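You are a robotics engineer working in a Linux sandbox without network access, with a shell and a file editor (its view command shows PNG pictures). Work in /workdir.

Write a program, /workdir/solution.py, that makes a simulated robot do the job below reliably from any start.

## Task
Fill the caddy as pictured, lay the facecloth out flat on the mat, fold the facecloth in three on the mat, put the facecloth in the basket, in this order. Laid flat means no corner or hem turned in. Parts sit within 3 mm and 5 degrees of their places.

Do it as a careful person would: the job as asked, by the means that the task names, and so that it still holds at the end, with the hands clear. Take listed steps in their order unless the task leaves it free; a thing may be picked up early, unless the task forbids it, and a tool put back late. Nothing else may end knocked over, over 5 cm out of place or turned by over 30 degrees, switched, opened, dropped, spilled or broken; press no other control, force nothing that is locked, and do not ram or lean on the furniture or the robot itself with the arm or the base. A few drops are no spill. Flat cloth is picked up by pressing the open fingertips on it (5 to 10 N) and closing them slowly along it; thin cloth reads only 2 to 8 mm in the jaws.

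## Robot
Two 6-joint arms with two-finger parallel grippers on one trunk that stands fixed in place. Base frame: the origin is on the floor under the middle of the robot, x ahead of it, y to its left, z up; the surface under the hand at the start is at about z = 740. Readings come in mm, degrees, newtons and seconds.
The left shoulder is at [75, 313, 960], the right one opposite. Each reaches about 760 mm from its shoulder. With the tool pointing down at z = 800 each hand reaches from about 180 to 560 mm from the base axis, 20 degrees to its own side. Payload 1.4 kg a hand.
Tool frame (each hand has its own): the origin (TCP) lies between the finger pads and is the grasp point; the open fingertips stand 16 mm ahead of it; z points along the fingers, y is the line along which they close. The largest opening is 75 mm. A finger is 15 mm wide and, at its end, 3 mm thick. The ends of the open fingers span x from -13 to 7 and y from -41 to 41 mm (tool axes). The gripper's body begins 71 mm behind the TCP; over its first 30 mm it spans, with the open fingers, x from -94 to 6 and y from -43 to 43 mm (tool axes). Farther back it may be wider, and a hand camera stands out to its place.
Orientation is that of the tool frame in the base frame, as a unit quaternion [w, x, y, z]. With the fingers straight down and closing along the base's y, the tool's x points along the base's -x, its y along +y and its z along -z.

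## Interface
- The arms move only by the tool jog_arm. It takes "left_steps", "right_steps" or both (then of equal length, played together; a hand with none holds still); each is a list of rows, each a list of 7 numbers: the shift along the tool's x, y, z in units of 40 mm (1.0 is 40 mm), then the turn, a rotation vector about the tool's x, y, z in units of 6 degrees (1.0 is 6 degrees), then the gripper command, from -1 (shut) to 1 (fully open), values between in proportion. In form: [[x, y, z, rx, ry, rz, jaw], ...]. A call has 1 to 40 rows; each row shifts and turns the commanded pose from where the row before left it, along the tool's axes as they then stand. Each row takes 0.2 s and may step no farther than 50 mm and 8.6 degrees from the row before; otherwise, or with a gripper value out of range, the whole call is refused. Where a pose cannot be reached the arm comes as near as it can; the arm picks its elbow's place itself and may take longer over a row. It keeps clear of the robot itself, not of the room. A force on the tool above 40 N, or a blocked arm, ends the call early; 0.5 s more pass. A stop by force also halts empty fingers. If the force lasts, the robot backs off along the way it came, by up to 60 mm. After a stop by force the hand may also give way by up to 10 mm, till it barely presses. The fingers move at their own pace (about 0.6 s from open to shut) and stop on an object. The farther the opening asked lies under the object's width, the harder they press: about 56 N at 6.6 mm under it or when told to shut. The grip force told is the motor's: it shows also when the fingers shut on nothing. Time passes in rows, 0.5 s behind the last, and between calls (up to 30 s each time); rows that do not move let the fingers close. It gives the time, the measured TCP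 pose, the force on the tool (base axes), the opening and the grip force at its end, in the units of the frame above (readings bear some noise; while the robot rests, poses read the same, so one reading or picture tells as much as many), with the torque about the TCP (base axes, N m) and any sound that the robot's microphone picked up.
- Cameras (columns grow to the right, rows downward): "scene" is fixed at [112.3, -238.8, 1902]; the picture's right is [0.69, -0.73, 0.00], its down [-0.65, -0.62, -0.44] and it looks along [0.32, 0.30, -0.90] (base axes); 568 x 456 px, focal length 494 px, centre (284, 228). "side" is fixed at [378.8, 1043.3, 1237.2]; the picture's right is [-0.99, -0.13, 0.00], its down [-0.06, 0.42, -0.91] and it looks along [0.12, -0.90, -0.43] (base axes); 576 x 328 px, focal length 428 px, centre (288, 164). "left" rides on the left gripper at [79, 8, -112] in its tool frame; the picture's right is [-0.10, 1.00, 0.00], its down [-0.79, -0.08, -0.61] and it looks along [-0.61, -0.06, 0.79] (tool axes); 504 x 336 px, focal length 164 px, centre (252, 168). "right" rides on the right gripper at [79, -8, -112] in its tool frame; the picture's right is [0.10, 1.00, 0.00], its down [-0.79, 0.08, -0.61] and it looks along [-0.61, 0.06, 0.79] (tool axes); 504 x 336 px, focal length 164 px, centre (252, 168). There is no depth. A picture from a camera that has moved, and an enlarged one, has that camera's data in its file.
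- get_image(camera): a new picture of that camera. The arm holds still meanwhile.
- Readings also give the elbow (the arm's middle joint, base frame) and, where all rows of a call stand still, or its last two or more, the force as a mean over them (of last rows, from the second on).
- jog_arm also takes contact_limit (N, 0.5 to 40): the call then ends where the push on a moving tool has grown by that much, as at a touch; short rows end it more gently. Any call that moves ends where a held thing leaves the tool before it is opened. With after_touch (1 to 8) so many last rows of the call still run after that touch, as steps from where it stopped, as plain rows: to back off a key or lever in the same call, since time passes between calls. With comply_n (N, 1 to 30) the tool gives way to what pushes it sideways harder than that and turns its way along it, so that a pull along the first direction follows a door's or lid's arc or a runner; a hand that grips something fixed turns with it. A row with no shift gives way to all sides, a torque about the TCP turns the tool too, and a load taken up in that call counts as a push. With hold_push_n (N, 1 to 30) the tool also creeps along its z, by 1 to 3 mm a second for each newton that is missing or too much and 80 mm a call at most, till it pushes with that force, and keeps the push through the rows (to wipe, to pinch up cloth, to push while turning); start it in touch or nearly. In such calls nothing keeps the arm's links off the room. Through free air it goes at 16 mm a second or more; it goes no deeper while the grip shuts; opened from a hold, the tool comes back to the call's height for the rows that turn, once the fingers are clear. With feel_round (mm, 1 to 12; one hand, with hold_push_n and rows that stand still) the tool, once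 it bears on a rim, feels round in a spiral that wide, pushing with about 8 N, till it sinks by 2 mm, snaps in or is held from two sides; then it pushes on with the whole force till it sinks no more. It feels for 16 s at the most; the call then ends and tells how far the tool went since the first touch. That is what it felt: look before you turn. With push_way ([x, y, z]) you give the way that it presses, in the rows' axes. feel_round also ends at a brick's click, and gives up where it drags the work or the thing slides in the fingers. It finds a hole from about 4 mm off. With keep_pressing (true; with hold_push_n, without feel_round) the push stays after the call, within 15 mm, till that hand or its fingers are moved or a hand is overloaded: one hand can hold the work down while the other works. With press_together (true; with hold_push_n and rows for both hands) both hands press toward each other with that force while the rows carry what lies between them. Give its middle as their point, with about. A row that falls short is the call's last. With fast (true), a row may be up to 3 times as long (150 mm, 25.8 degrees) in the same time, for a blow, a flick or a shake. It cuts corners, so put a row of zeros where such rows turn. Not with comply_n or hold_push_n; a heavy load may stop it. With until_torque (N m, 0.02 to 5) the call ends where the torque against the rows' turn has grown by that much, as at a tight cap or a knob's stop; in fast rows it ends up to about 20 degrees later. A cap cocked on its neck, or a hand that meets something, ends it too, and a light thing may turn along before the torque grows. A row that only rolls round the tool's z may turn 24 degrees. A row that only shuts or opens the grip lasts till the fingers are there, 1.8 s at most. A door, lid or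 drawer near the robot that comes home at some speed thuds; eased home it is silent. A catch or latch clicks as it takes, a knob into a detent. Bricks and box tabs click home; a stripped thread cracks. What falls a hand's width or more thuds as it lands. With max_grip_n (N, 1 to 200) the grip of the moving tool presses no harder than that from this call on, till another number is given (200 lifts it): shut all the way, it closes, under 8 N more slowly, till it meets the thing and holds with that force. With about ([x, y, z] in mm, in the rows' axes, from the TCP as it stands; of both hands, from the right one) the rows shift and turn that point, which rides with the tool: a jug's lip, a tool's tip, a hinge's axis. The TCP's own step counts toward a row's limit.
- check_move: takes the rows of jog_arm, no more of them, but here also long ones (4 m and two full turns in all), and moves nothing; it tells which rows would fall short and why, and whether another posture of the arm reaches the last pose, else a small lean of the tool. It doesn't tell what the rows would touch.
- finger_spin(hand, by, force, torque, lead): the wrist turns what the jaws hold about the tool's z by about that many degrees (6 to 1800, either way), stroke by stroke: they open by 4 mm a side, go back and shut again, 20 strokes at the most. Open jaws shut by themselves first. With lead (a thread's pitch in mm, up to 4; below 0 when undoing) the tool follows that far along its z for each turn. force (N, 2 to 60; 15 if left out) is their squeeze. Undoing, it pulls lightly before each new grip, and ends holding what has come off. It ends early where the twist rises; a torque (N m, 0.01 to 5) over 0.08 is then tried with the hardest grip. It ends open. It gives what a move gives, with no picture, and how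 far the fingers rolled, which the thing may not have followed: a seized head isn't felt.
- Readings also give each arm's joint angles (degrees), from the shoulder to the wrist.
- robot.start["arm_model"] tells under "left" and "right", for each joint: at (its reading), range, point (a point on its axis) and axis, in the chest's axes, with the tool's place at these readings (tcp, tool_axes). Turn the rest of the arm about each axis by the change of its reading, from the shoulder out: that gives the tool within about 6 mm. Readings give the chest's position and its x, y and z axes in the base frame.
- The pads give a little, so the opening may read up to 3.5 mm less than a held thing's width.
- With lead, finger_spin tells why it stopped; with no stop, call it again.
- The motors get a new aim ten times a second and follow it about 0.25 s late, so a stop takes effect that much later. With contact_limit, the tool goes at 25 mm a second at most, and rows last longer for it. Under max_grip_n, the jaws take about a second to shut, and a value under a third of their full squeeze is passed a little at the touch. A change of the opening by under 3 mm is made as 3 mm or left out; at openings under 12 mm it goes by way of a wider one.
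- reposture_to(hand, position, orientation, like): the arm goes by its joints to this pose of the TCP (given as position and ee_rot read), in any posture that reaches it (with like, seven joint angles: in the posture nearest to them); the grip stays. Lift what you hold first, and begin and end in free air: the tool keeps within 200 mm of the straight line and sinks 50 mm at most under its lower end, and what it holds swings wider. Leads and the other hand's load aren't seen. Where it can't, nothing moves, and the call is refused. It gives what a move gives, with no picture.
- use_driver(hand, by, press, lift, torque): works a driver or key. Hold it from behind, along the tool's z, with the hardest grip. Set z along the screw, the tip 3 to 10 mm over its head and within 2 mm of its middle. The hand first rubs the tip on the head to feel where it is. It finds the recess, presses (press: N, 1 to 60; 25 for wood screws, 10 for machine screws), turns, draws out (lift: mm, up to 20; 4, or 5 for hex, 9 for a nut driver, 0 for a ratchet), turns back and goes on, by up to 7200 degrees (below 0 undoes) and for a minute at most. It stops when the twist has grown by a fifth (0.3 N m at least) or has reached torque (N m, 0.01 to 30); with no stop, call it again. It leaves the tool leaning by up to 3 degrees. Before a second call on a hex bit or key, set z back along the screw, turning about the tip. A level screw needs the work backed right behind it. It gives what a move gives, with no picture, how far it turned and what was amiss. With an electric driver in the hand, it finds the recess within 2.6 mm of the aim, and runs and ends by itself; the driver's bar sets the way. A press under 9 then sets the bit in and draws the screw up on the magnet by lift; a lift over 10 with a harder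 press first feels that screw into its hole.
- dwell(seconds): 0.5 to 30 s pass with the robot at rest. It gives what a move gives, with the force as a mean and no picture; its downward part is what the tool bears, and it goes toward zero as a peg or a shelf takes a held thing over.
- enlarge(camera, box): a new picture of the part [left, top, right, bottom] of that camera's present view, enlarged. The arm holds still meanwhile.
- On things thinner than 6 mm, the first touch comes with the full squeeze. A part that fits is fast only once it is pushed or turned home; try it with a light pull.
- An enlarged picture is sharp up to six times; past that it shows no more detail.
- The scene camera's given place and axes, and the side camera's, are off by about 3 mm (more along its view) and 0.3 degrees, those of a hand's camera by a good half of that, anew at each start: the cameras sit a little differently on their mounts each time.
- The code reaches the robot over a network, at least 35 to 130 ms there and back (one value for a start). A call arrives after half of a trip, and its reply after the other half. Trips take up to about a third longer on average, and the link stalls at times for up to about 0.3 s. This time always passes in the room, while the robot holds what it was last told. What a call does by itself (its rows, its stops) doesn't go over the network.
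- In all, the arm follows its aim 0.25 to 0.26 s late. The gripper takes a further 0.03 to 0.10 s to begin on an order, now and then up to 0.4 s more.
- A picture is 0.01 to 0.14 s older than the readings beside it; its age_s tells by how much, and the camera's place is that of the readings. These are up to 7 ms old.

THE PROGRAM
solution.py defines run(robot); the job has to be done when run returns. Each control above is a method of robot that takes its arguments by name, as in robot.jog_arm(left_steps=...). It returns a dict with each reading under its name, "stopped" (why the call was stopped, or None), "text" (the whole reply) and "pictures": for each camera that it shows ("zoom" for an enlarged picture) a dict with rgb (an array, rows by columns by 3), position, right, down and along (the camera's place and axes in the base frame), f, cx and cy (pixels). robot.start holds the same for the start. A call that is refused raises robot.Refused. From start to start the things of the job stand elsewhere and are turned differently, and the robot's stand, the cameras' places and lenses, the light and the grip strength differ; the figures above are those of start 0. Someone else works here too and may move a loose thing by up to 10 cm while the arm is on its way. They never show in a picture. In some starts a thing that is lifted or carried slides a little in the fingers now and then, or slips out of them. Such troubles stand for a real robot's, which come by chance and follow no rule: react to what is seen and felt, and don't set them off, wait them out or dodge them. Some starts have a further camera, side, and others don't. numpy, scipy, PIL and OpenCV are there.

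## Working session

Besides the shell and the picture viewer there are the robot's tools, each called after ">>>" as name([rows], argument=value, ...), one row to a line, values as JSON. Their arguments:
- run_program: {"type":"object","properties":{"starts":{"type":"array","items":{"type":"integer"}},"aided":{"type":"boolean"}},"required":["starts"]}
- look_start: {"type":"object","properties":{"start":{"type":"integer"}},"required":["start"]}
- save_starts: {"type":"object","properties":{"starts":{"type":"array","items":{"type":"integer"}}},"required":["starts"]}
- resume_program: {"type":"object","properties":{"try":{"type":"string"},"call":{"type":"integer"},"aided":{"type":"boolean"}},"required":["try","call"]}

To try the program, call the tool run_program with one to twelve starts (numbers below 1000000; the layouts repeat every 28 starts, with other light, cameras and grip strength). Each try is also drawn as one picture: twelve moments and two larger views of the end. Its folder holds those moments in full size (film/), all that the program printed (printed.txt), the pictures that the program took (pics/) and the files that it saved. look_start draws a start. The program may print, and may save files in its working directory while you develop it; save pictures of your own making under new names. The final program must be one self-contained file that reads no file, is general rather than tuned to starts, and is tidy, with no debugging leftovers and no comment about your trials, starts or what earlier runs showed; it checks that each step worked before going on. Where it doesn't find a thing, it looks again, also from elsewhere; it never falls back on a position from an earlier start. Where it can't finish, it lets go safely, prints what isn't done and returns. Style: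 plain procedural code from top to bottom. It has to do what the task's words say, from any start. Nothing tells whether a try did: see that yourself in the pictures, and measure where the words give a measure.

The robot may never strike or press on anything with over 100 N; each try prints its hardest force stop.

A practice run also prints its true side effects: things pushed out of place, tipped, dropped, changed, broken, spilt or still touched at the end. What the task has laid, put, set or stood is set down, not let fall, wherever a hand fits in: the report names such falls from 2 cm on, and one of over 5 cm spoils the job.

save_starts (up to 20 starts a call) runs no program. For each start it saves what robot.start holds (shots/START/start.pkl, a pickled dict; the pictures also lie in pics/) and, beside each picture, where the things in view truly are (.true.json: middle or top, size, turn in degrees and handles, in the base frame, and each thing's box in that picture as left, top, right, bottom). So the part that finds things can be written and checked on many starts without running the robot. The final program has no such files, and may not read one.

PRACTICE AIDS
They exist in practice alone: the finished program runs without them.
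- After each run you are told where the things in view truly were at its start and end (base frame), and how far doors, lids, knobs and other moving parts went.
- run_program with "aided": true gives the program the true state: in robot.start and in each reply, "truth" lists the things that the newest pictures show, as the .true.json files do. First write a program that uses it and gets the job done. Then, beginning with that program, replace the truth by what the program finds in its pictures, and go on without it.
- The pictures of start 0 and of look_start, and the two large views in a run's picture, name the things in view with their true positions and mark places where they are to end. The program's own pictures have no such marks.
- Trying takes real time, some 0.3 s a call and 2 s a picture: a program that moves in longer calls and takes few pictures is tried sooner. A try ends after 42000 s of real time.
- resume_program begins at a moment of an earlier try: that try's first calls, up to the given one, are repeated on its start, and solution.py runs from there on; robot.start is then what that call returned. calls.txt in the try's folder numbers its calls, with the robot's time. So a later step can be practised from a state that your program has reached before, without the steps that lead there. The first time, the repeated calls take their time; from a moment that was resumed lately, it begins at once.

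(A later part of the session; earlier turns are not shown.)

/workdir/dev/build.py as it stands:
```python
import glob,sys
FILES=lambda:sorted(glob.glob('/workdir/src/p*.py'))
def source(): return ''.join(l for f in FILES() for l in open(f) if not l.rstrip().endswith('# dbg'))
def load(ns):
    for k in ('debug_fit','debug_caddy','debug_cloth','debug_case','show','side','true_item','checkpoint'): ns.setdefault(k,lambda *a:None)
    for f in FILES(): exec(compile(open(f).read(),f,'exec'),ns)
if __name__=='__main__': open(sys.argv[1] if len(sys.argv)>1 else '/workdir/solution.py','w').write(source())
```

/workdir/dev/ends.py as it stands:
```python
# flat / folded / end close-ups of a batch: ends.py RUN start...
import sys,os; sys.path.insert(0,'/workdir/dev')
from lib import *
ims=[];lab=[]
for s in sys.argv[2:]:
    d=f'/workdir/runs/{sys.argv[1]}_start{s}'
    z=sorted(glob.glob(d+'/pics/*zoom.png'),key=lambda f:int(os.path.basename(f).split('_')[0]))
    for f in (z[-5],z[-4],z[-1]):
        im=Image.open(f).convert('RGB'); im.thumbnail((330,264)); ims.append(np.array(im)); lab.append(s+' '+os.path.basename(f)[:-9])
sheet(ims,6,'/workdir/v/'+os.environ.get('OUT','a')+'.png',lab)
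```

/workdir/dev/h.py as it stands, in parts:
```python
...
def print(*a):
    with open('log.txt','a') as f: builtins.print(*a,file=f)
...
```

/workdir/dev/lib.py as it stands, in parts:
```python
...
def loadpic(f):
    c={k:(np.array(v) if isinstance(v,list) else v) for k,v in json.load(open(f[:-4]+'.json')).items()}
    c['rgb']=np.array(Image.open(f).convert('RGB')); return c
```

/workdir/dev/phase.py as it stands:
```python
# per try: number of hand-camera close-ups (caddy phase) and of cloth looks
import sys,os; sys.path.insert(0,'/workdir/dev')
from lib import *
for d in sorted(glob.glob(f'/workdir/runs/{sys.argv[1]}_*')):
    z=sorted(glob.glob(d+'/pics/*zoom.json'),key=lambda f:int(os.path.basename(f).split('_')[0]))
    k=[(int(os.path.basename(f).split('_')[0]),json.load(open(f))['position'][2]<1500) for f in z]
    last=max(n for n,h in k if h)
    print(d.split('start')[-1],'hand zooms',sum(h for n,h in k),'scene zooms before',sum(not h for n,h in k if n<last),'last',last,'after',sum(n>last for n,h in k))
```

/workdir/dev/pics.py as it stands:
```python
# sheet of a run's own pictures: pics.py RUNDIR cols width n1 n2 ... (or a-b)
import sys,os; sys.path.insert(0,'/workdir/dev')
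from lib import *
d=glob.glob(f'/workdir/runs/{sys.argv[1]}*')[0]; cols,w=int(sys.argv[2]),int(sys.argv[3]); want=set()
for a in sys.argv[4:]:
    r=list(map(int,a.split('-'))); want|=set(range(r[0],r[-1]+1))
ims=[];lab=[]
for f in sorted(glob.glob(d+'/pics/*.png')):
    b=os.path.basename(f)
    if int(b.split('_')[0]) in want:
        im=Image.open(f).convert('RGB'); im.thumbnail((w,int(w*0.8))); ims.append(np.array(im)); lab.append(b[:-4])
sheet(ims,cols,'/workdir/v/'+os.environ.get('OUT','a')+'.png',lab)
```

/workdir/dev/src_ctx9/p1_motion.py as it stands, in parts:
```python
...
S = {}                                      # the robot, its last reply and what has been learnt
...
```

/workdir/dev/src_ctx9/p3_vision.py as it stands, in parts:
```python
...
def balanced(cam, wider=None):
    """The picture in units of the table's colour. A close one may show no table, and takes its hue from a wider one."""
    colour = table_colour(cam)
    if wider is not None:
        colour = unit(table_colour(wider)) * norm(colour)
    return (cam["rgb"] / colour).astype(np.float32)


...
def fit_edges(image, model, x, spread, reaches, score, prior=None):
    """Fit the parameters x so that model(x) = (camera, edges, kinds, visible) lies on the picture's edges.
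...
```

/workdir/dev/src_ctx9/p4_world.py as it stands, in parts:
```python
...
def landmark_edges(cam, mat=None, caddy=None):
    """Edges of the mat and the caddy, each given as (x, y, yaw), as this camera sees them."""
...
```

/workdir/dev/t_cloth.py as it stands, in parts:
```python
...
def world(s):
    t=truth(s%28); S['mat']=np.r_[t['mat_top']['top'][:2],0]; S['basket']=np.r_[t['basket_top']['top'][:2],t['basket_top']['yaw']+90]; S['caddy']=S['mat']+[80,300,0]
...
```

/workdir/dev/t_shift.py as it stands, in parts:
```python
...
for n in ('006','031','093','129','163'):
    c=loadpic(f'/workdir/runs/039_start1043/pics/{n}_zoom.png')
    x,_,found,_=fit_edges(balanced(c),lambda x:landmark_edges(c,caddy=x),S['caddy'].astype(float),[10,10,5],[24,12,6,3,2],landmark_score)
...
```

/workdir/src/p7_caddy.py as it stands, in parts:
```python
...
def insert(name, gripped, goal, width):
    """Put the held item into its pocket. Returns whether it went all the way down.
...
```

>>> run_program(starts=[1048,1049,1050,1051,1052,1053,1054,1055,1056,1057,1058,1059])

```text
start 1048: the program ran to its end; ended at 368 s after 269 calls; force stops 0; side effects: none; picture: runs/040_start1048/film.png
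truly, at the start (base frame, mm): orange shampoo bottle middle [384.0, 428.0, 778.0], turned -178.0 degrees; white lotion bottle middle [451.0, 434.0, 778.0], turned 108.0 degrees; pink soap pack middle [428.0, 353.0, 764.0], turned 71.0 degrees; blue dental kit middle [326.0, 352.0, 782.0], turned -95.0 degrees; facecloth middle [407.0, -243.0, 763.0], its own corners [[417.0, -245.0, 742.0], [364.0, -334.0, 745.0], [326.0, -343.0, 743.0], [435.0, -111.0, 743.0]], 28% lying open; mat top [470.0, 110.0, 744.0], turned -90.0 degrees; basket top [575.0, -284.0, 744.0], turned -84.0 degrees; onyx caddy middle [550.0, 410.0, 754.0], turned -90.0 degrees
truly, at the end (base frame, mm): orange shampoo bottle middle [550.0, 472.0, 784.0], turned 177.0 degrees; white lotion bottle middle [549.0, 431.0, 784.0], turned 92.0 degrees; pink soap pack middle [549.0, 390.0, 770.0], turned 90.0 degrees; blue dental kit middle [549.0, 349.0, 788.0], turned -90.0 degrees; facecloth middle [564.0, -285.0, 754.0], its own corners [[626.0, -416.0, 751.0], [527.0, -427.0, 763.0], [507.0, -149.0, 763.0], [610.0, -144.0, 748.0]], 36% lying open; mat top [470.0, 110.0, 744.0], turned -90.0 degrees; basket top [575.0, -284.0, 744.0], turned -84.0 degrees; spectacle case middle [395.0, -635.0, 753.0], turned -4.0 degrees; mailer left front ear middle [333.0, -829.0, 741.0], turned to -0.0 degrees (shut 90.0, open 0.0); mailer left inner wall middle [422.0, -751.0, 741.0], turned to 0.0 degrees (shut 90.0, open 0.0); perfume middle [475.0, -550.0, 753.0], turned 2.0 degrees; mailer left wall top middle [422.0, -785.0, 741.0], turned to 0.0 degrees (shut 90.0, open 0.0); mailer left outer wall middle [422.0, -820.0, 741.0], turned to -0.0 degrees (shut 90.0, open 0.0)
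truly, parts that move: mailer left front ear turns from 90 (shut) to 0 (open) degrees: -0 at the start, -0 to -0 on the way, -0 at the end; mailer left inner wall turns from 90 (shut) to 0 (open) degrees: 0 at the start, 0 to 0 on the way, 0 at the end; mailer left outer wall turns from 90 (shut) to 0 (open) degrees: -0 at the start, -0 to -0 on the way, -0 at the end; mailer left back ear turns from 90 (shut) to 0 (open) degrees: 0 at the start, 0 to 0 on the way, 0 at the end; mailer left wall top turns from 90 (shut) to 0 (open) degrees: 0 at the start, 0 to 0 on the way, 0 at the end
Done.

start 1049: the program ran to its end; ended at 380 s after 274 calls; force stops 0; side effects: none; picture: runs/040_start1049/film.png
truly, at the start (base frame, mm): orange shampoo bottle middle [507.0, 272.0, 778.0], turned -128.0 degrees; white lotion bottle middle [340.0, 234.0, 778.0], turned 34.0 degrees; pink soap pack middle [469.0, 330.0, 764.0], turned -121.0 degrees; blue dental kit middle [479.0, 221.0, 782.0], turned -108.0 degrees; facecloth middle [463.0, -360.0, 762.0], its own corners [[478.0, -358.0, 742.0], [480.0, -455.0, 743.0], [479.0, -490.0, 743.0], [395.0, -241.0, 743.0]], 30% lying open; mat top [520.0, 10.0, 744.0], turned -90.0 degrees; basket top [640.0, -382.0, 744.0], turned -94.0 degrees; onyx caddy middle [600.0, 310.0, 754.0], turned -90.0 degrees
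truly, at the end (base frame, mm): orange shampoo bottle middle [599.0, 371.0, 784.0], turned -148.0 degrees; white lotion bottle middle [599.0, 332.0, 784.0], turned 48.0 degrees; pink soap pack middle [599.0, 290.0, 770.0], turned -90.0 degrees; blue dental kit middle [600.0, 249.0, 788.0], turned -90.0 degrees; facecloth middle [642.0, -379.0, 753.0], its own corners [[682.0, -524.0, 753.0], [588.0, -512.0, 766.0], [617.0, -233.0, 763.0], [701.0, -242.0, 747.0]], 36% lying open; mat top [520.0, 10.0, 744.0], turned -90.0 degrees; basket top [640.0, -382.0, 744.0], turned -94.0 degrees; spectacle case middle [445.0, -735.0, 753.0], turned -4.0 degrees; perfume middle [525.0, -650.0, 753.0], turned 2.0 degrees
truly, parts that move: mailer left inner wall turns from 90 (shut) to 0 (open) degrees: 0 at the start, 0 to 0 on the way, 0 at the end
Done.

start 1050: the program ran to its end; ended at 500 s after 327 calls; force stops 0; side effects: none; picture: runs/040_start1050/film.png
truly, at the start (base frame, mm): orange shampoo bottle middle [356.0, 324.0, 778.0], turned -154.0 degrees; white lotion bottle middle [462.0, 382.0, 778.0], turned -120.0 degrees; pink soap pack middle [320.0, 178.0, 764.0], turned -6.0 degrees; blue dental kit middle [454.0, 224.0, 782.0], turned -89.0 degrees; facecloth middle [369.0, -428.0, 762.0], its own corners [[387.0, -430.0, 743.0], [365.0, -522.0, 744.0], [399.0, -446.0, 801.0], [360.0, -295.0, 743.0]], 27% lying open; mat top [470.0, -40.0, 744.0], turned -90.0 degrees; basket top [564.0, -407.0, 744.0], turned -95.0 degrees; onyx caddy middle [550.0, 260.0, 754.0], turned -90.0 degrees; basket middle [564.0, -407.0, 756.0], turned -95.0 degrees
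truly, at the end (base frame, mm): orange shampoo bottle middle [550.0, 321.0, 784.0], turned -154.0 degrees; white lotion bottle middle [549.0, 280.0, 784.0], turned -135.0 degrees; pink soap pack middle [549.0, 240.0, 770.0], turned 90.0 degrees; blue dental kit middle [549.0, 200.0, 788.0], turned -90.0 degrees; facecloth middle [563.0, -410.0, 753.0], its own corners [[598.0, -557.0, 749.0], [500.0, -544.0, 762.0], [531.0, -266.0, 761.0], [632.0, -279.0, 747.0]], 37% lying open; mat top [470.0, -40.0, 744.0], turned -90.0 degrees; basket top [564.0, -407.0, 744.0], turned -95.0 degrees; spectacle case middle [395.0, -785.0, 753.0], turned -4.0 degrees; perfume middle [475.0, -700.0, 753.0], turned 2.0 degrees
Done.

start 1051: the program ran to its end; ended at 370 s after 259 calls; force stops 0; side effects: none; picture: runs/040_start1051/film.png
truly, at the start (base frame, mm): orange shampoo bottle middle [305.0, 412.0, 778.0], turned 150.0 degrees; white lotion bottle middle [376.0, 336.0, 778.0], turned 69.0 degrees; pink soap pack middle [450.0, 318.0, 764.0], turned 168.0 degrees; blue dental kit middle [381.0, 226.0, 782.0], turned -84.0 degrees; facecloth middle [353.0, -370.0, 758.0], its own corners [[375.0, -368.0, 743.0], [351.0, -461.0, 743.0], [278.0, -495.0, 746.0], [339.0, -233.0, 743.0]], 36% lying open; mat top [470.0, 10.0, 744.0], turned -90.0 degrees; basket top [591.0, -403.0, 744.0], turned -92.0 degrees
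truly, at the end (base frame, mm): orange shampoo bottle middle [550.0, 371.0, 784.0], turned 128.0 degrees; white lotion bottle middle [551.0, 330.0, 784.0], turned 70.0 degrees; pink soap pack middle [551.0, 290.0, 770.0], turned 90.0 degrees; blue dental kit middle [551.0, 249.0, 788.0], turned -90.0 degrees; facecloth middle [587.0, -401.0, 753.0], its own corners [[633.0, -543.0, 752.0], [528.0, -536.0, 759.0], [542.0, -258.0, 756.0], [649.0, -263.0, 747.0]], 39% lying open; mat top [470.0, 10.0, 744.0], turned -90.0 degrees; basket top [591.0, -403.0, 744.0], turned -92.0 degrees; spectacle case middle [395.0, -735.0, 753.0], turned -4.0 degrees; perfume middle [475.0, -650.0, 753.0], turned 2.0 degrees; mailer left inner wall middle [422.0, -851.0, 741.0], turned to 0.0 degrees (shut 90.0, open 0.0)
truly, parts that move: mailer left lid wing turns from 90 (shut) to 0 (open) degrees: 0 at the start, 0 to 0 on the way, 0 at the end; mailer left outer wall turns from 90 (shut) to 0 (open) degrees: -0 at the start, -0 to -0 on the way, -0 at the end; mailer left inner wall turns from 90 (shut) to 0 (open) degrees: 0 at the start, 0 to 0 on the way, 0 at the end
Done.

start 1052: the program ran to its end; ended at 378 s after 262 calls; force stops 0; side effects: none; picture: runs/040_start1052/film.png
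truly, at the start (base frame, mm): orange shampoo bottle middle [428.0, 269.0, 778.0], turned 77.0 degrees; white lotion bottle middle [479.0, 369.0, 778.0], turned 1.0 degrees; pink soap pack middle [384.0, 329.0, 764.0], turned -69.0 degrees; blue dental kit middle [359.0, 264.0, 782.0], turned -78.0 degrees; facecloth middle [435.0, -358.0, 761.0], its own corners [[450.0, -361.0, 742.0], [417.0, -453.0, 743.0], [375.0, -480.0, 747.0], [418.0, -224.0, 743.0]], 30% lying open; mat top [470.0, 10.0, 744.0], turned -90.0 degrees; basket top [588.0, -360.0, 744.0], turned -92.0 degrees; onyx caddy middle [550.0, 310.0, 754.0], turned -90.0 degrees
truly, at the end (base frame, mm): orange shampoo bottle middle [549.0, 371.0, 784.0], turned 88.0 degrees; white lotion bottle middle [549.0, 330.0, 784.0], turned -14.0 degrees; pink soap pack middle [550.0, 290.0, 770.0], turned -90.0 degrees; blue dental kit middle [550.0, 249.0, 788.0], turned -90.0 degrees; facecloth middle [583.0, -363.0, 753.0], its own corners [[630.0, -501.0, 749.0], [537.0, -500.0, 764.0], [539.0, -221.0, 759.0], [646.0, -227.0, 747.0]], 36% lying open; mat top [470.0, 10.0, 744.0], turned -90.0 degrees; basket top [588.0, -360.0, 744.0], turned -92.0 degrees; spectacle case middle [395.0, -735.0, 753.0], turned -4.0 degrees; perfume middle [475.0, -650.0, 753.0], turned 2.0 degrees
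truly, parts that move: mailer left inner wall turns from 90 (shut) to 0 (open) degrees: 0 at the start, 0 to 0 on the way, 0 at the end; mailer left wall top turns from 90 (shut) to 0 (open) degrees: 0 at the start, 0 to 0 on the way, 0 at the end
Done.

start 1053: the program ran to its end; ended at 361 s after 258 calls; force stops 0; side effects: none; picture: runs/040_start1053/film.png
truly, at the start (base frame, mm): orange shampoo bottle middle [442.0, 368.0, 778.0], turned 79.0 degrees; white lotion bottle middle [305.0, 490.0, 778.0], turned 147.0 degrees; pink soap pack middle [413.0, 493.0, 764.0], turned 115.0 degrees; blue dental kit middle [314.0, 357.0, 782.0], turned -61.0 degrees; facecloth middle [400.0, -274.0, 760.0], its own corners [[423.0, -266.0, 743.0], [426.0, -367.0, 752.0], [297.0, -378.0, 745.0], [397.0, -143.0, 743.0]], 35% lying open; mat top [470.0, 110.0, 744.0], turned -90.0 degrees; basket top [600.0, -316.0, 744.0], turned -91.0 degrees; onyx caddy middle [550.0, 410.0, 754.0], turned -90.0 degrees
truly, at the end (base frame, mm): orange shampoo bottle middle [549.0, 473.0, 784.0], turned 74.0 degrees; white lotion bottle middle [549.0, 432.0, 784.0], turned 103.0 degrees; pink soap pack middle [551.0, 390.0, 770.0], turned 90.0 degrees; blue dental kit middle [550.0, 349.0, 788.0], turned -90.0 degrees; facecloth middle [595.0, -316.0, 753.0], its own corners [[642.0, -457.0, 749.0], [541.0, -450.0, 765.0], [545.0, -178.0, 759.0], [651.0, -176.0, 747.0]], 36% lying open; mat top [470.0, 110.0, 744.0], turned -90.0 degrees; basket top [600.0, -316.0, 744.0], turned -91.0 degrees; spectacle case middle [395.0, -635.0, 753.0], turned -4.0 degrees; mailer left front ear middle [333.0, -829.0, 741.0], turned to -0.0 degrees (shut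 90.0, open 0.0); mailer left inner wall middle [423.0, -751.0, 741.0], turned to 0.0 degrees (shut 90.0, open 0.0); perfume middle [475.0, -550.0, 753.0], turned 2.0 degrees; mailer left wall top middle [423.0, -785.0, 741.0], turned to 0.0 degrees (shut 90.0, open 0.0); mailer left outer wall middle [423.0, -820.0, 741.0], turned to -0.0 degrees (shut 90.0, open 0.0)
truly, parts that move: mailer left front ear turns from 90 (shut) to 0 (open) degrees: -0 at the start, -0 to -0 on the way, -0 at the end; mailer left outer wall turns from 90 (shut) to 0 (open) degrees: -0 at the start, -0 to -0 on the way, -0 at the end; mailer left inner wall turns from 90 (shut) to 0 (open) degrees: 0 at the start, 0 to 0 on the way, 0 at the end; mailer left back ear turns from 90 (shut) to 0 (open) degrees: 0 at the start, 0 to 0 on the way, 0 at the end; mailer left lid wing turns from 90 (shut) to 0 (open) degrees: 0 at the start, 0 to 0 on the way, 0 at the end; mailer left wall top turns from 90 (shut) to 0 (open) degrees: 0 at the start, 0 to 0 on the way, 0 at the end
Done.

start 1054: the program ran to its end; ended at 384 s after 262 calls; force stops 0; side effects: none; picture: runs/040_start1054/film.png
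truly, at the start (base frame, mm): orange shampoo bottle middle [308.0, 255.0, 778.0], turned -132.0 degrees; white lotion bottle middle [425.0, 339.0, 778.0], turned -28.0 degrees; pink soap pack middle [398.0, 425.0, 764.0], turned 134.0 degrees; blue dental kit middle [451.0, 244.0, 782.0], turned -117.0 degrees; facecloth middle [365.0, -348.0, 761.0], its own corners [[379.0, -351.0, 743.0], [343.0, -440.0, 743.0], [285.0, -459.0, 746.0], [352.0, -220.0, 743.0]], 29% lying open; mat top [470.0, 10.0, 744.0], turned -90.0 degrees; basket top [584.0, -416.0, 744.0], turned -79.0 degrees; onyx caddy middle [550.0, 310.0, 754.0], turned -90.0 degrees
truly, at the end (base frame, mm): orange shampoo bottle middle [549.0, 373.0, 784.0], turned -107.0 degrees; white lotion bottle middle [550.0, 330.0, 784.0], turned -28.0 degrees; pink soap pack middle [549.0, 291.0, 770.0], turned 90.0 degrees; blue dental kit middle [550.0, 251.0, 788.0], turned -90.0 degrees; facecloth middle [597.0, -417.0, 753.0], its own corners [[676.0, -544.0, 751.0], [567.0, -554.0, 764.0], [524.0, -291.0, 760.0], [618.0, -269.0, 748.0]], 36% lying open; mat top [470.0, 10.0, 744.0], turned -90.0 degrees; basket top [584.0, -416.0, 744.0], turned -79.0 degrees; spectacle case middle [395.0, -735.0, 753.0], turned -4.0 degrees; perfume middle [475.0, -650.0, 753.0], turned 2.0 degrees; mailer left inner wall middle [422.0, -851.0, 741.0], turned to 0.0 degrees (shut 90.0, open 0.0)
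truly, parts that move: mailer left inner wall turns from 90 (shut) to 0 (open) degrees: 0 at the start, 0 to 0 on the way, 0 at the end; mailer left lid wing turns from 90 (shut) to 0 (open) degrees: 0 at the start, 0 to 0 on the way, 0 at the end; mailer left back ear turns from 90 (shut) to 0 (open) degrees: 0 at the start, 0 to 0 on the way, 0 at the end
Done.

start 1055: the program ran to its end; ended at 441 s after 308 calls; force stops 1, the hardest at 40 N; side effects: none; picture: runs/040_start1055/film.png
truly, at the start (base frame, mm): orange shampoo bottle middle [460.0, 343.0, 778.0], turned 116.0 degrees; white lotion bottle middle [578.0, 354.0, 778.0], turned 91.0 degrees; pink soap pack middle [518.0, 272.0, 764.0], turned 29.0 degrees; blue dental kit middle [533.0, 331.0, 782.0], turned -113.0 degrees; facecloth middle [485.0, -378.0, 760.0], its own corners [[511.0, -372.0, 743.0], [512.0, -472.0, 753.0], [380.0, -478.0, 744.0], [485.0, -248.0, 743.0]], 34% lying open; mat top [570.0, 10.0, 744.0], turned -90.0 degrees; basket top [691.0, -415.0, 744.0], turned -85.0 degrees
truly, at the end (base frame, mm): orange shampoo bottle middle [647.0, 371.0, 784.0], turned 126.0 degrees; white lotion bottle middle [649.0, 332.0, 784.0], turned 62.0 degrees; pink soap pack middle [648.0, 290.0, 770.0], turned 90.0 degrees; blue dental kit middle [649.0, 250.0, 788.0], turned -90.0 degrees; facecloth middle [689.0, -413.0, 753.0], its own corners [[748.0, -545.0, 750.0], [652.0, -552.0, 766.0], [644.0, -276.0, 762.0], [728.0, -269.0, 747.0]], 35% lying open; mat top [570.0, 10.0, 744.0], turned -90.0 degrees; basket top [691.0, -415.0, 744.0], turned -85.0 degrees; spectacle case middle [495.0, -735.0, 753.0], turned -4.0 degrees
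truly, parts that move: mailer left inner wall turns from 90 (shut) to 0 (open) degrees: 0 at the start, 0 to 0 on the way, 0 at the end; mailer left back ear turns from 90 (shut) to 0 (open) degrees: 0 at the start, 0 to 0 on the way, 0 at the end; mailer left lid wing turns from 90 (shut) to 0 (open) degrees: 0 at the start, 0 to 0 on the way, 0 at the end
Done.

start 1056: the program ran to its end; ended at 366 s after 262 calls; force stops 0; side effects: none; picture: runs/040_start1056/film.png
truly, at the start (base frame, mm): orange shampoo bottle middle [498.0, 285.0, 778.0], turned 176.0 degrees; white lotion bottle middle [428.0, 457.0, 778.0], turned 136.0 degrees; pink soap pack middle [397.0, 391.0, 764.0], turned -133.0 degrees; blue dental kit middle [370.0, 329.0, 782.0], turned -60.0 degrees; facecloth middle [454.0, -289.0, 761.0], its own corners [[468.0, -289.0, 743.0], [445.0, -382.0, 743.0], [375.0, -403.0, 746.0], [438.0, -155.0, 744.0]], 31% lying open; mat top [520.0, 60.0, 744.0], turned -90.0 degrees; basket top [639.0, -369.0, 744.0], turned -81.0 degrees
truly, at the end (base frame, mm): orange shampoo bottle middle [599.0, 422.0, 784.0], turned -175.0 degrees; white lotion bottle middle [599.0, 381.0, 784.0], turned 106.0 degrees; pink soap pack middle [600.0, 340.0, 770.0], turned -90.0 degrees; blue dental kit middle [599.0, 300.0, 788.0], turned -90.0 degrees; facecloth middle [641.0, -374.0, 753.0], its own corners [[706.0, -505.0, 750.0], [608.0, -518.0, 761.0], [587.0, -236.0, 765.0], [680.0, -229.0, 748.0]], 36% lying open; mat top [520.0, 60.0, 744.0], turned -90.0 degrees; basket top [639.0, -369.0, 744.0], turned -81.0 degrees; spectacle case middle [445.0, -685.0, 753.0], turned -4.0 degrees; perfume middle [525.0, -600.0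, 753.0], turned 2.0 degrees
truly, parts that move: mailer left front ear turns from 90 (shut) to 0 (open) degrees: -0 at the start, -0 to -0 on the way, -0 at the end
Done.

start 1057: the program ran to its end; ended at 451 s after 307 calls; force stops 0; side effects: none; picture: runs/040_start1057/film.png
truly, at the start (base frame, mm): orange shampoo bottle middle [563.0, 303.0, 778.0], turned -69.0 degrees; white lotion bottle middle [472.0, 338.0, 778.0], turned 28.0 degrees; pink soap pack middle [559.0, 196.0, 764.0], turned 88.0 degrees; blue dental kit middle [506.0, 265.0, 782.0], turned -107.0 degrees; facecloth middle [484.0, -419.0, 762.0], its own corners [[494.0, -416.0, 742.0], [512.0, -515.0, 743.0], [514.0, -548.0, 743.0], [403.0, -308.0, 743.0]], 30% lying open; mat top [570.0, -40.0, 744.0], turned -90.0 degrees; basket top [703.0, -433.0, 744.0], turned -94.0 degrees
truly, at the end (base frame, mm): orange shampoo bottle middle [649.0, 323.0, 784.0], turned -99.0 degrees; white lotion bottle middle [649.0, 280.0, 784.0], turned 28.0 degrees; pink soap pack middle [650.0, 240.0, 770.0], turned 90.0 degrees; blue dental kit middle [650.0, 199.0, 788.0], turned -90.0 degrees; facecloth middle [704.0, -438.0, 753.0], its own corners [[667.0, -298.0, 765.0], [757.0, -298.0, 747.0], [744.0, -581.0, 747.0], [660.0, -580.0, 763.0]], 36% lying open; mat top [570.0, -40.0, 744.0], turned -90.0 degrees; basket top [703.0, -433.0, 744.0], turned -94.0 degrees
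truly, parts that move: mailer left inner wall turns from 90 (shut) to 0 (open) degrees: 0 at the start, 0 to 0 on the way, 0 at the end
Done.

start 1058: the program ran to its end; ended at 356 s after 260 calls; force stops 0; side effects: none; picture: runs/040_start1058/film.png
truly, at the start (base frame, mm): orange shampoo bottle middle [527.0, 317.0, 778.0], turned -42.0 degrees; white lotion bottle middle [470.0, 245.0, 778.0], turned -121.0 degrees; pink soap pack middle [355.0, 201.0, 764.0], turned 111.0 degrees; blue dental kit middle [533.0, 244.0, 782.0], turned -84.0 degrees; facecloth middle [465.0, -409.0, 763.0], its own corners [[474.0, -402.0, 742.0], [483.0, -506.0, 743.0], [480.0, -540.0, 743.0], [405.0, -287.0, 743.0]], 28% lying open; mat top [520.0, -40.0, 744.0], turned -90.0 degrees; basket top [650.0, -407.0, 744.0], turned -90.0 degrees; basket middle [650.0, -407.0, 756.0], turned -90.0 degrees; onyx caddy middle [600.0, 260.0, 754.0], turned -90.0 degrees
truly, at the end (base frame, mm): orange shampoo bottle middle [600.0, 323.0, 784.0], turned -42.0 degrees; white lotion bottle middle [599.0, 281.0, 784.0], turned -103.0 degrees; pink soap pack middle [601.0, 241.0, 770.0], turned 90.0 degrees; blue dental kit middle [600.0, 200.0, 788.0], turned -89.0 degrees; facecloth middle [656.0, -411.0, 753.0], its own corners [[704.0, -550.0, 748.0], [607.0, -545.0, 761.0], [621.0, -270.0, 761.0], [708.0, -273.0, 750.0]], 35% lying open; mat top [520.0, -40.0, 744.0], turned -90.0 degrees; basket top [650.0, -407.0, 744.0], turned -90.0 degrees; spectacle case middle [445.0, -785.0, 753.0], turned -4.0 degrees
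truly, parts that move: mailer left inner wall turns from 90 (shut) to 0 (open) degrees: 0 at the start, 0 to 0 on the way, 0 at the end
Done.

start 1059: the program ran to its end; ended at 368 s after 268 calls; force stops 0; side effects: none; picture: runs/040_start1059/film.png
truly, at the start (base frame, mm): orange shampoo bottle middle [423.0, 446.0, 778.0], turned 28.0 degrees; white lotion bottle middle [445.0, 308.0, 778.0], turned 102.0 degrees; pink soap pack middle [321.0, 280.0, 764.0], turned -153.0 degrees; blue dental kit middle [428.0, 231.0, 782.0], turned -108.0 degrees; facecloth middle [395.0, -353.0, 762.0], its own corners [[408.0, -351.0, 742.0], [410.0, -449.0, 743.0], [400.0, -486.0, 744.0], [338.0, -232.0, 743.0]], 29% lying open; mat top [470.0, 10.0, 744.0], turned -90.0 degrees; basket top [558.0, -368.0, 744.0], turned -89.0 degrees; onyx caddy middle [550.0, 310.0, 754.0], turned -90.0 degrees; basket middle [558.0, -368.0, 756.0], turned -89.0 degrees
truly, at the end (base frame, mm): orange shampoo bottle middle [550.0, 371.0, 784.0], turned 22.0 degrees; white lotion bottle middle [550.0, 332.0, 784.0], turned 102.0 degrees; pink soap pack middle [550.0, 290.0, 770.0], turned -90.0 degrees; blue dental kit middle [551.0, 249.0, 788.0], turned -90.0 degrees; facecloth middle [551.0, -371.0, 753.0], its own corners [[610.0, -507.0, 751.0], [504.0, -512.0, 758.0], [498.0, -231.0, 761.0], [600.0, -229.0, 751.0]], 38% lying open; mat top [470.0, 10.0, 744.0], turned -90.0 degrees; basket top [558.0, -368.0, 744.0], turned -89.0 degrees; spectacle case middle [395.0, -735.0, 753.0], turned -4.0 degrees; perfume middle [475.0, -650.0, 753.0], turned 2.0 degrees
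Done.
```

```bash
cd /workdir && python3 dev/phase.py 040; python3 dev/ends.py 040 1048 1049 1050 1051 1052 1053; OUT=b python3 dev/ends.py 040 1054 1055 1056 1057 1058 1059; n=$(ls runs/040_start1055/pics/*zoom.png | xargs -n1 basename | sed 's/_zoom.png//' | sort -n | tr '\n' ' '); OUT=c python3 dev/pics.py 040_start1055 8 240 $n; grep -iv "jog_arm$\|enlarge$\|get_image$\|dwell$" runs/040_start1055/calls.txt | head
```

```text
1048 hand zooms 12 scene zooms before 13 last 189 after 8
1049 hand zooms 13 scene zooms before 12 last 195 after 8
1050 hand zooms 12 scene zooms before 12 last 178 after 11
1051 hand zooms 12 scene zooms before 12 last 179 after 8
1052 hand zooms 12 scene zooms before 15 last 183 after 8
1053 hand zooms 12 scene zooms before 11 last 179 after 8
1054 hand zooms 12 scene zooms before 14 last 184 after 8
1055 hand zooms 13 scene zooms before 14 last 207 after 9
1056 hand zooms 12 scene zooms before 11 last 175 after 10
1057 hand zooms 13 scene zooms before 14 last 207 after 9
1058 hand zooms 12 scene zooms before 14 last 180 after 8
1059 hand zooms 12 scene zooms before 12 last 173 after 9
107 132.0 s reposture_to
192 227.1 s reposture_to
208 258.4 s reposture_to
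209 259.1 s reposture_to
216 277.7 s reposture_to
217 278.5 s reposture_to
231 302.3 s reposture_to
232 303.0 s reposture_to
239 321.4 s reposture_to
240 322.1 s reposture_to
```

View /workdir/v/a.png

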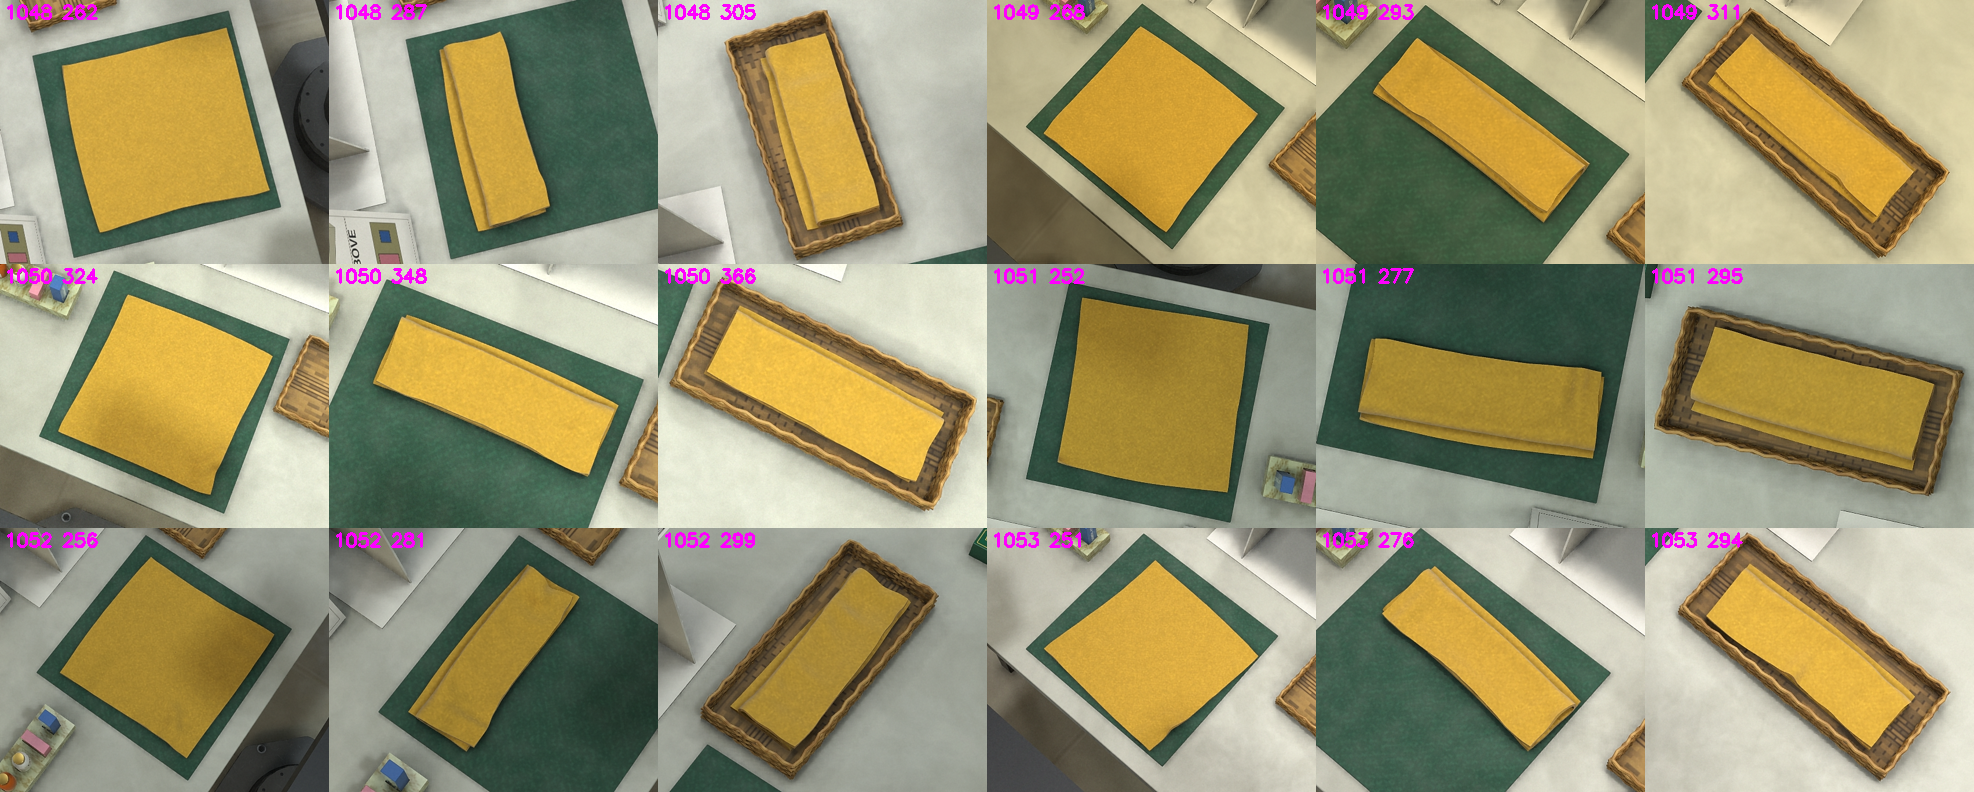

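View /workdir/v/b.png

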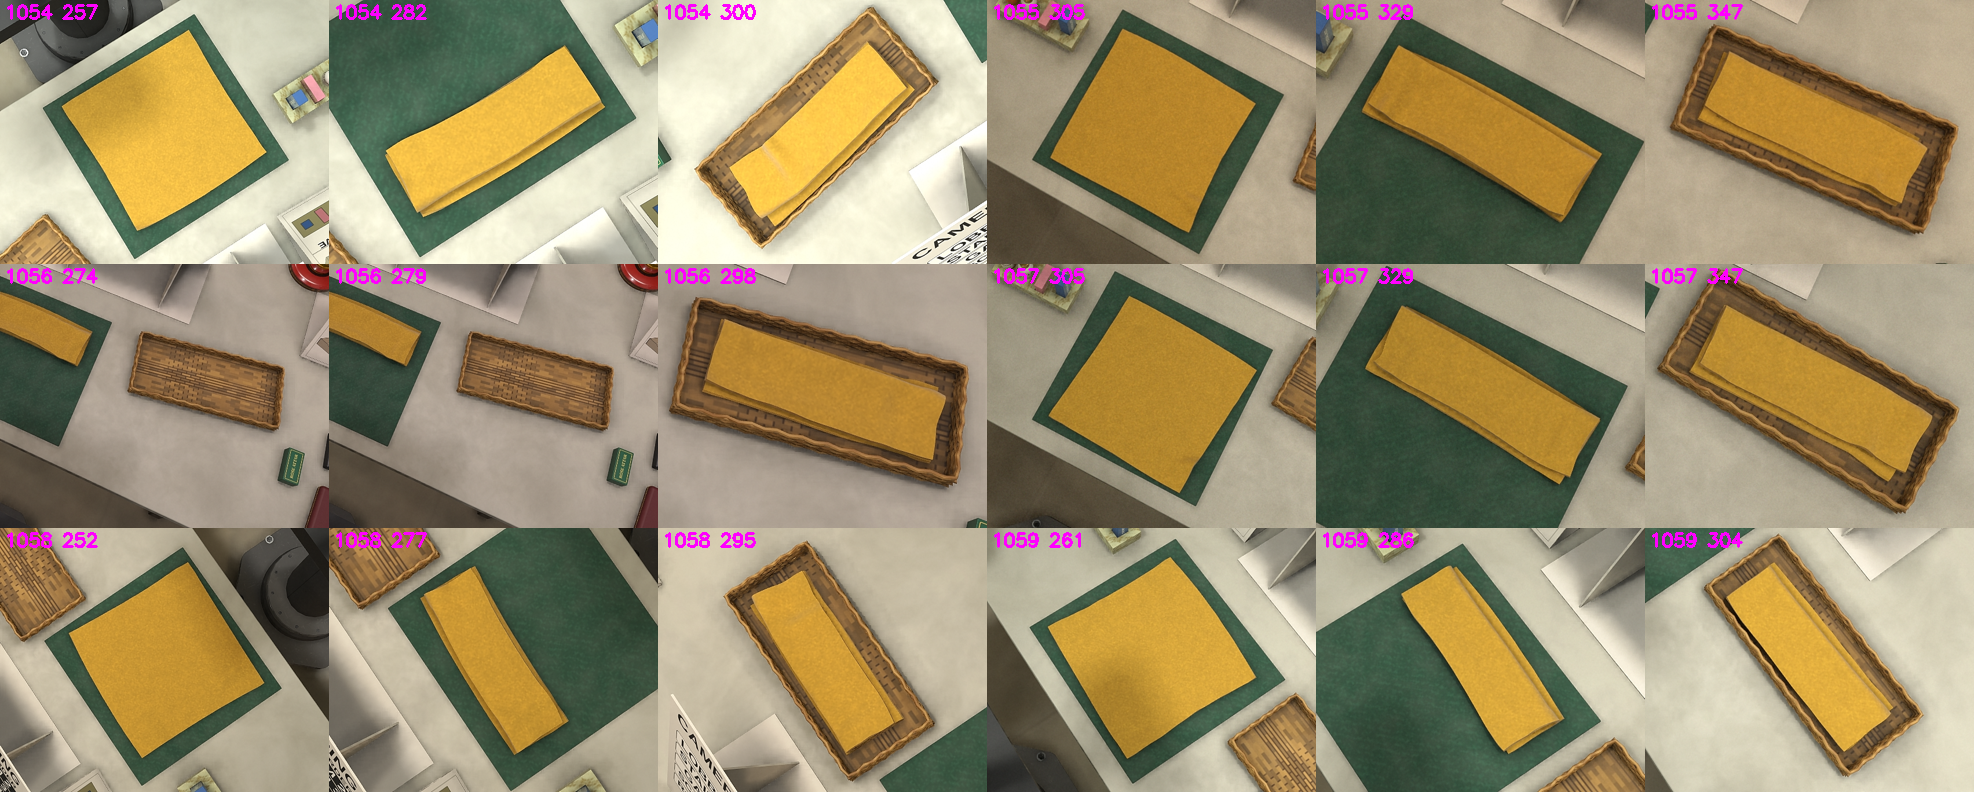

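View /workdir/v/c.png

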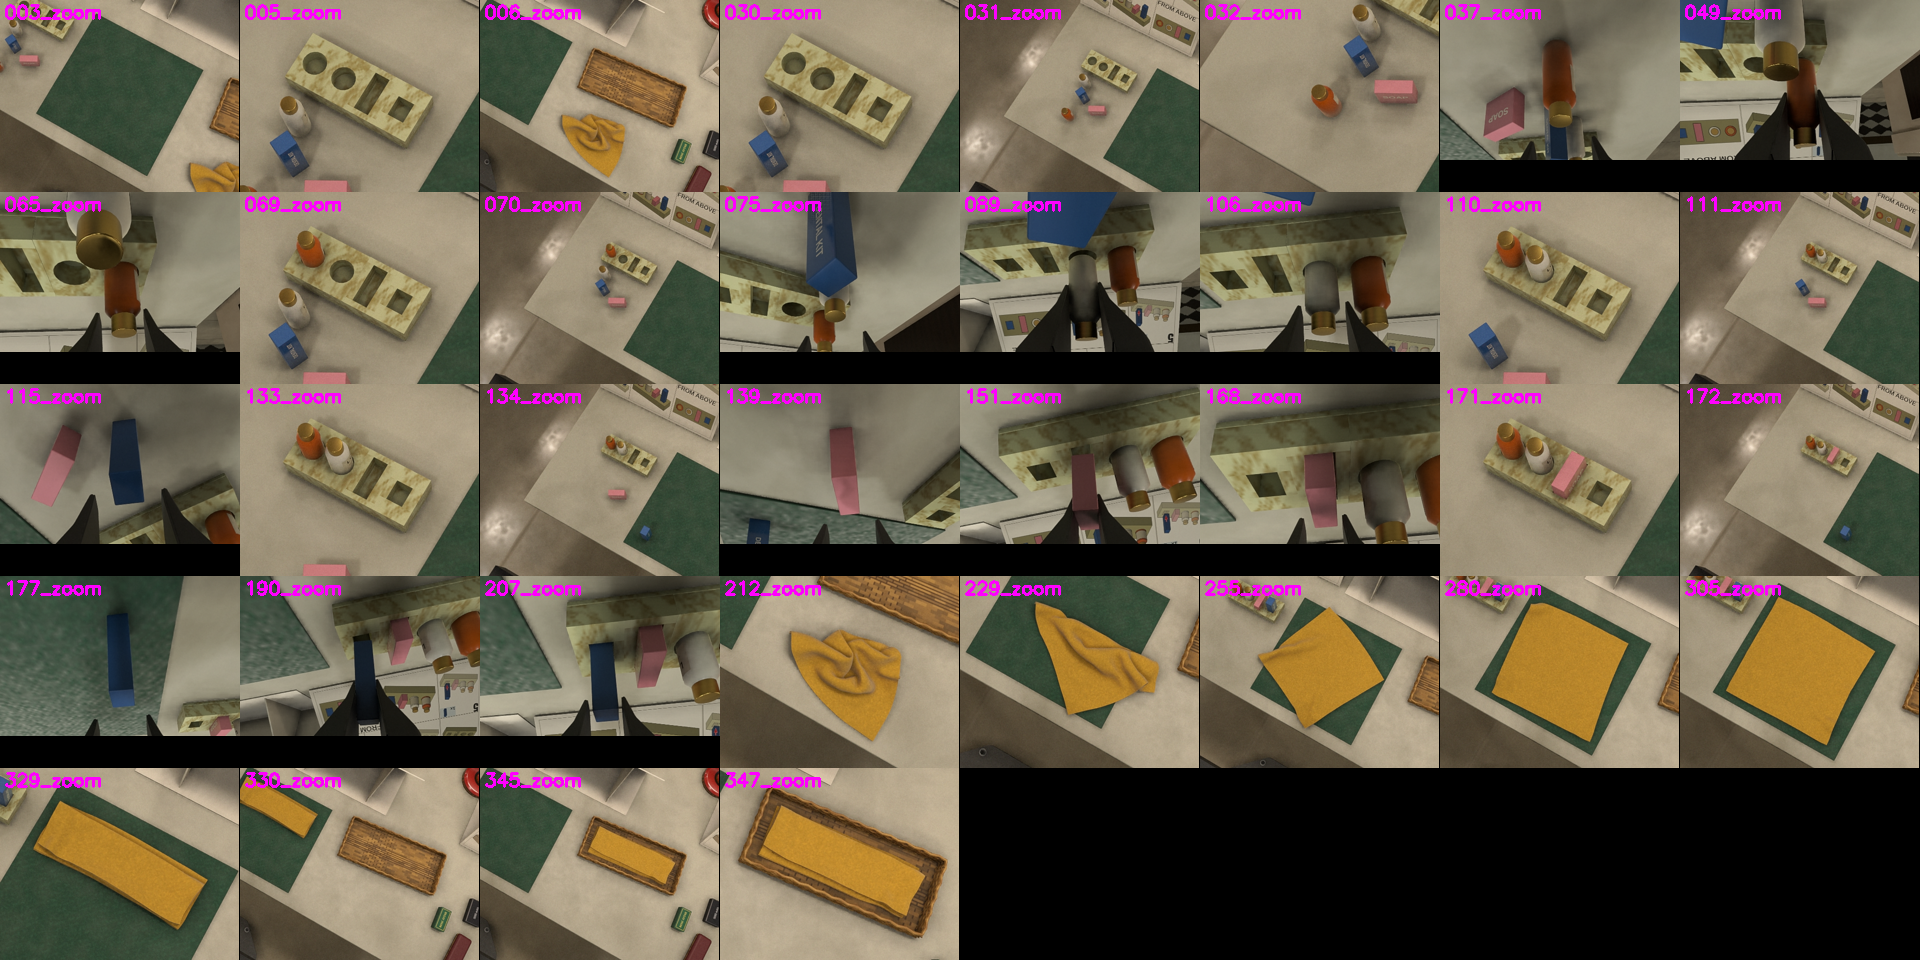

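```bash
cd /workdir && ls runs/040_start1056/pics/*.png | xargs -n1 basename | sort -n | awk '$1+0>240 || $1+0<12' | tr '\n' ' '; n=$(ls runs/040_start1056/pics/*zoom.png | xargs -n1 basename | sed 's/_zoom.png//' | sort -n | tail -7 | tr '\n' ' '); python3 dev/pics.py 040_start1056 4 420 6 $n; grep -n "def views_of" -A22 src/p4*.py
cat > dev/t_shift.py <<'E'
import sys,os; sys.path.insert(0,'/workdir/dev')
from t_cloth import *
import builtins,t_cloth
t_cloth.print=lambda *a:None
np.set_printoptions(precision=1)
world(1055)
for n in ('030','069','110','133','171'):
    c=loadpic(f'/workdir/runs/040_start1055/pics/{n}_zoom.png')
    x,_,found,_=fit_edges(balanced(c),lambda x:landmark_edges(c,caddy=x),S['caddy'].astype(float),[10,10,5],[24,12,6,3,2],landmark_score)
    builtins.print(n,x,found.sum())
E
python3 dev/t_shift.py; cat dev/t_wick.py | head -30
```

```text
000_left.png 000_right.png 000_scene.png 000_side.png 003_scene.png 004_zoom.png 005_scene.png 006_zoom.png 007_zoom.png 009_left.png 247_scene.png 248_zoom.png 272_scene.png 273_zoom.png 274_zoom.png 279_zoom.png 280_scene.png 281_zoom.png 296_zoom.png 297_scene.png 298_zoom.png 148:def views_of(place, enlarge=()):
149-    """Pictures of this place, taken as they are asked for: from the scene camera, then from each hand held high.
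150-
151-    The scene camera's is the whole view, or one enlarged round each set of points given.
152-    """
153-    park()
154-    for points in enlarge or [None]:
155-        yield scene_view(points)
156-    for hand in sorted(HANDS, key=lambda hand: -SIDE[hand] * place[1]):
157-        toward = unit(from_shoulder(hand, place))
158-        P = at(place[:2] - toward * max(150, norm(from_shoulder(hand, place)) - 330), 980)
159-        move({hand: [(P, attitude(heading(toward), 15))]}, straight=False, still=1)
160-        cam = hand_view(hand)
161-        park([hand])
162-        yield cam
163-
164-
165-def find_mat():
166-    S["scene"] = S["start"]["pictures"]["scene"]
167-    for cam in views_of(vec(480, 0)):
168-        guess = guess_mat(cam)
169-        if guess is not None:
170-            S["mat"], cam = fit_mat(scene_view(block(guess, 195, 200, yaw=guess[2])), guess)
030 [650.3 308.7   0.3] 267
069 [649.3 308.6   0.8] 247
110 [649.3 308.6   0.9] 223
133 [649.3 308.6   0.9] 223
171 [649.3 308.5   0.8] 166
import sys,os; sys.path.insert(0,'/workdir/dev')
from t_cloth import *
np.set_printoptions(precision=2)
F={'warm':warmth,'gb':lambda c:(c[...,1]-c[...,2])/(c[...,0]+0.1),'gb2':lambda c:(c[...,1]-c[...,2])/(c[...,1]+0.05)}
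for s in list(range(0,40,2)):
    st=load(s); cam=st['pictures']['scene']; t=truth(s)
    if 'basket_top' not in t or 'facecloth' not in t: continue
    b=np.r_[t['basket_top']['top'][:2],t['basket_top']['yaw']+90]
    g=level_grid(b[:2]-200,b[:2]+200,760,2.); im=cv2.GaussianBlur(from_above(cam,balanced(cam),g),(0,0),1.5); m=(beyond(g,b,BASKET_SIZE)<-3)&(warmth(im)>0.2)
    c=np.array(t['facecloth']['centre']); g2=level_grid(c[:2]-35,c[:2]+35,775,2.); i2=cv2.GaussianBlur(from_above(cam,balanced(cam),g2),(0,0),1.5); m2=warmth(i2)>0.3
    if m.sum()>500 and m2.sum()>300: print(s,*[f"{k} w{np.percentile(f(im)[m],[50,99])} c{np.percentile(f(i2)[m2],[5,50])}" for k,f in F.items()])
cam=pickle.load(open('runs/015_start14/s08_basket.pkl','rb')); world(14); b=S['basket']
g=level_grid(b[:2]-200,b[:2]+200,760,1.); im=cv2.GaussianBlur(from_above(cam,balanced(cam),g),(0,0),1.5)
sheet([np.clip(f(im)*350,0,255).astype(np.uint8) for f in F.values()],3,'v/a.png')
```

View /workdir/v/a.png

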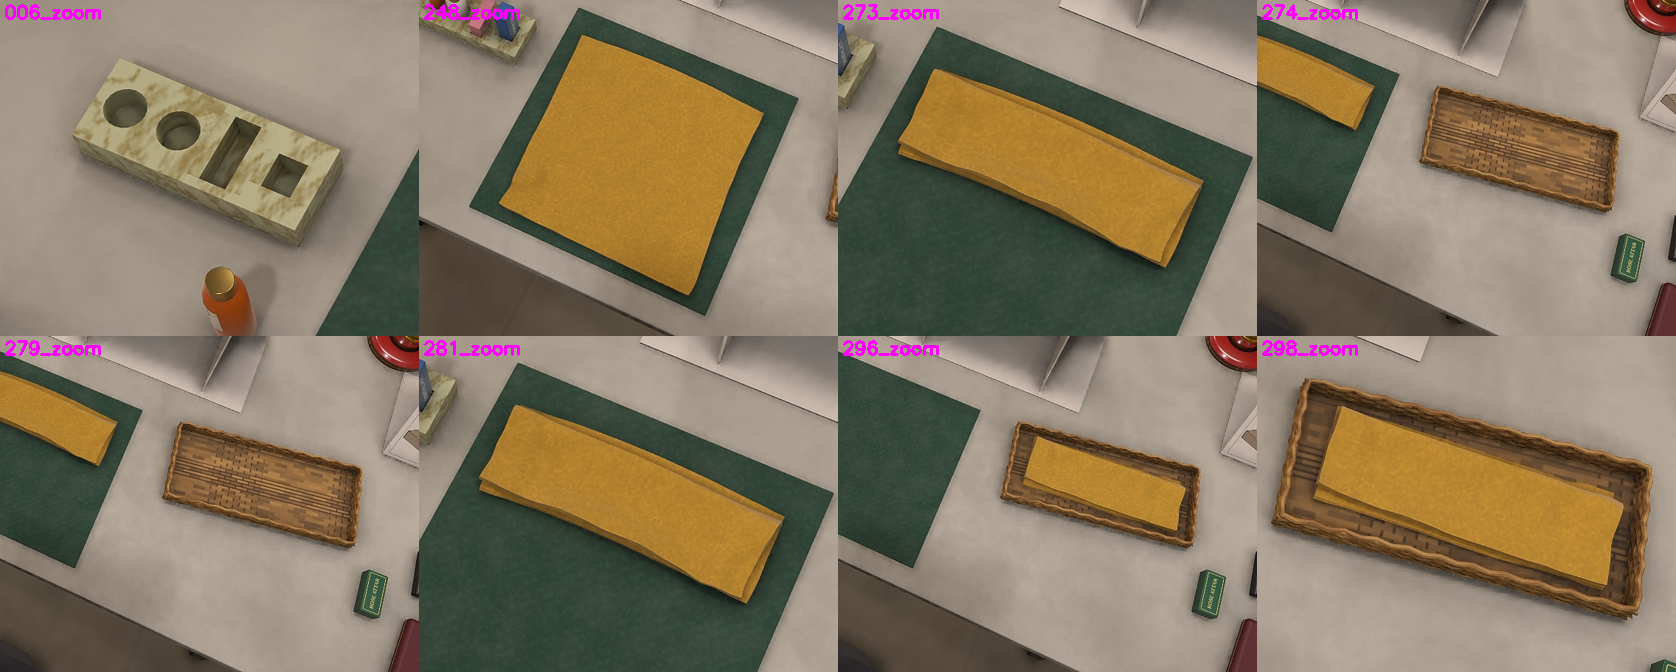

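```bash
cd /workdir && cmp solution.py runs/040_start1059/solution.py && cmp solution.py runs/039_start1036/solution.py && echo "same file as in the last 24 tries"; cat runs/039_*/printed.txt runs/040_*/printed.txt | sort | uniq -c
```

```text
same file as in the last 24 tries
     24 Done.
```

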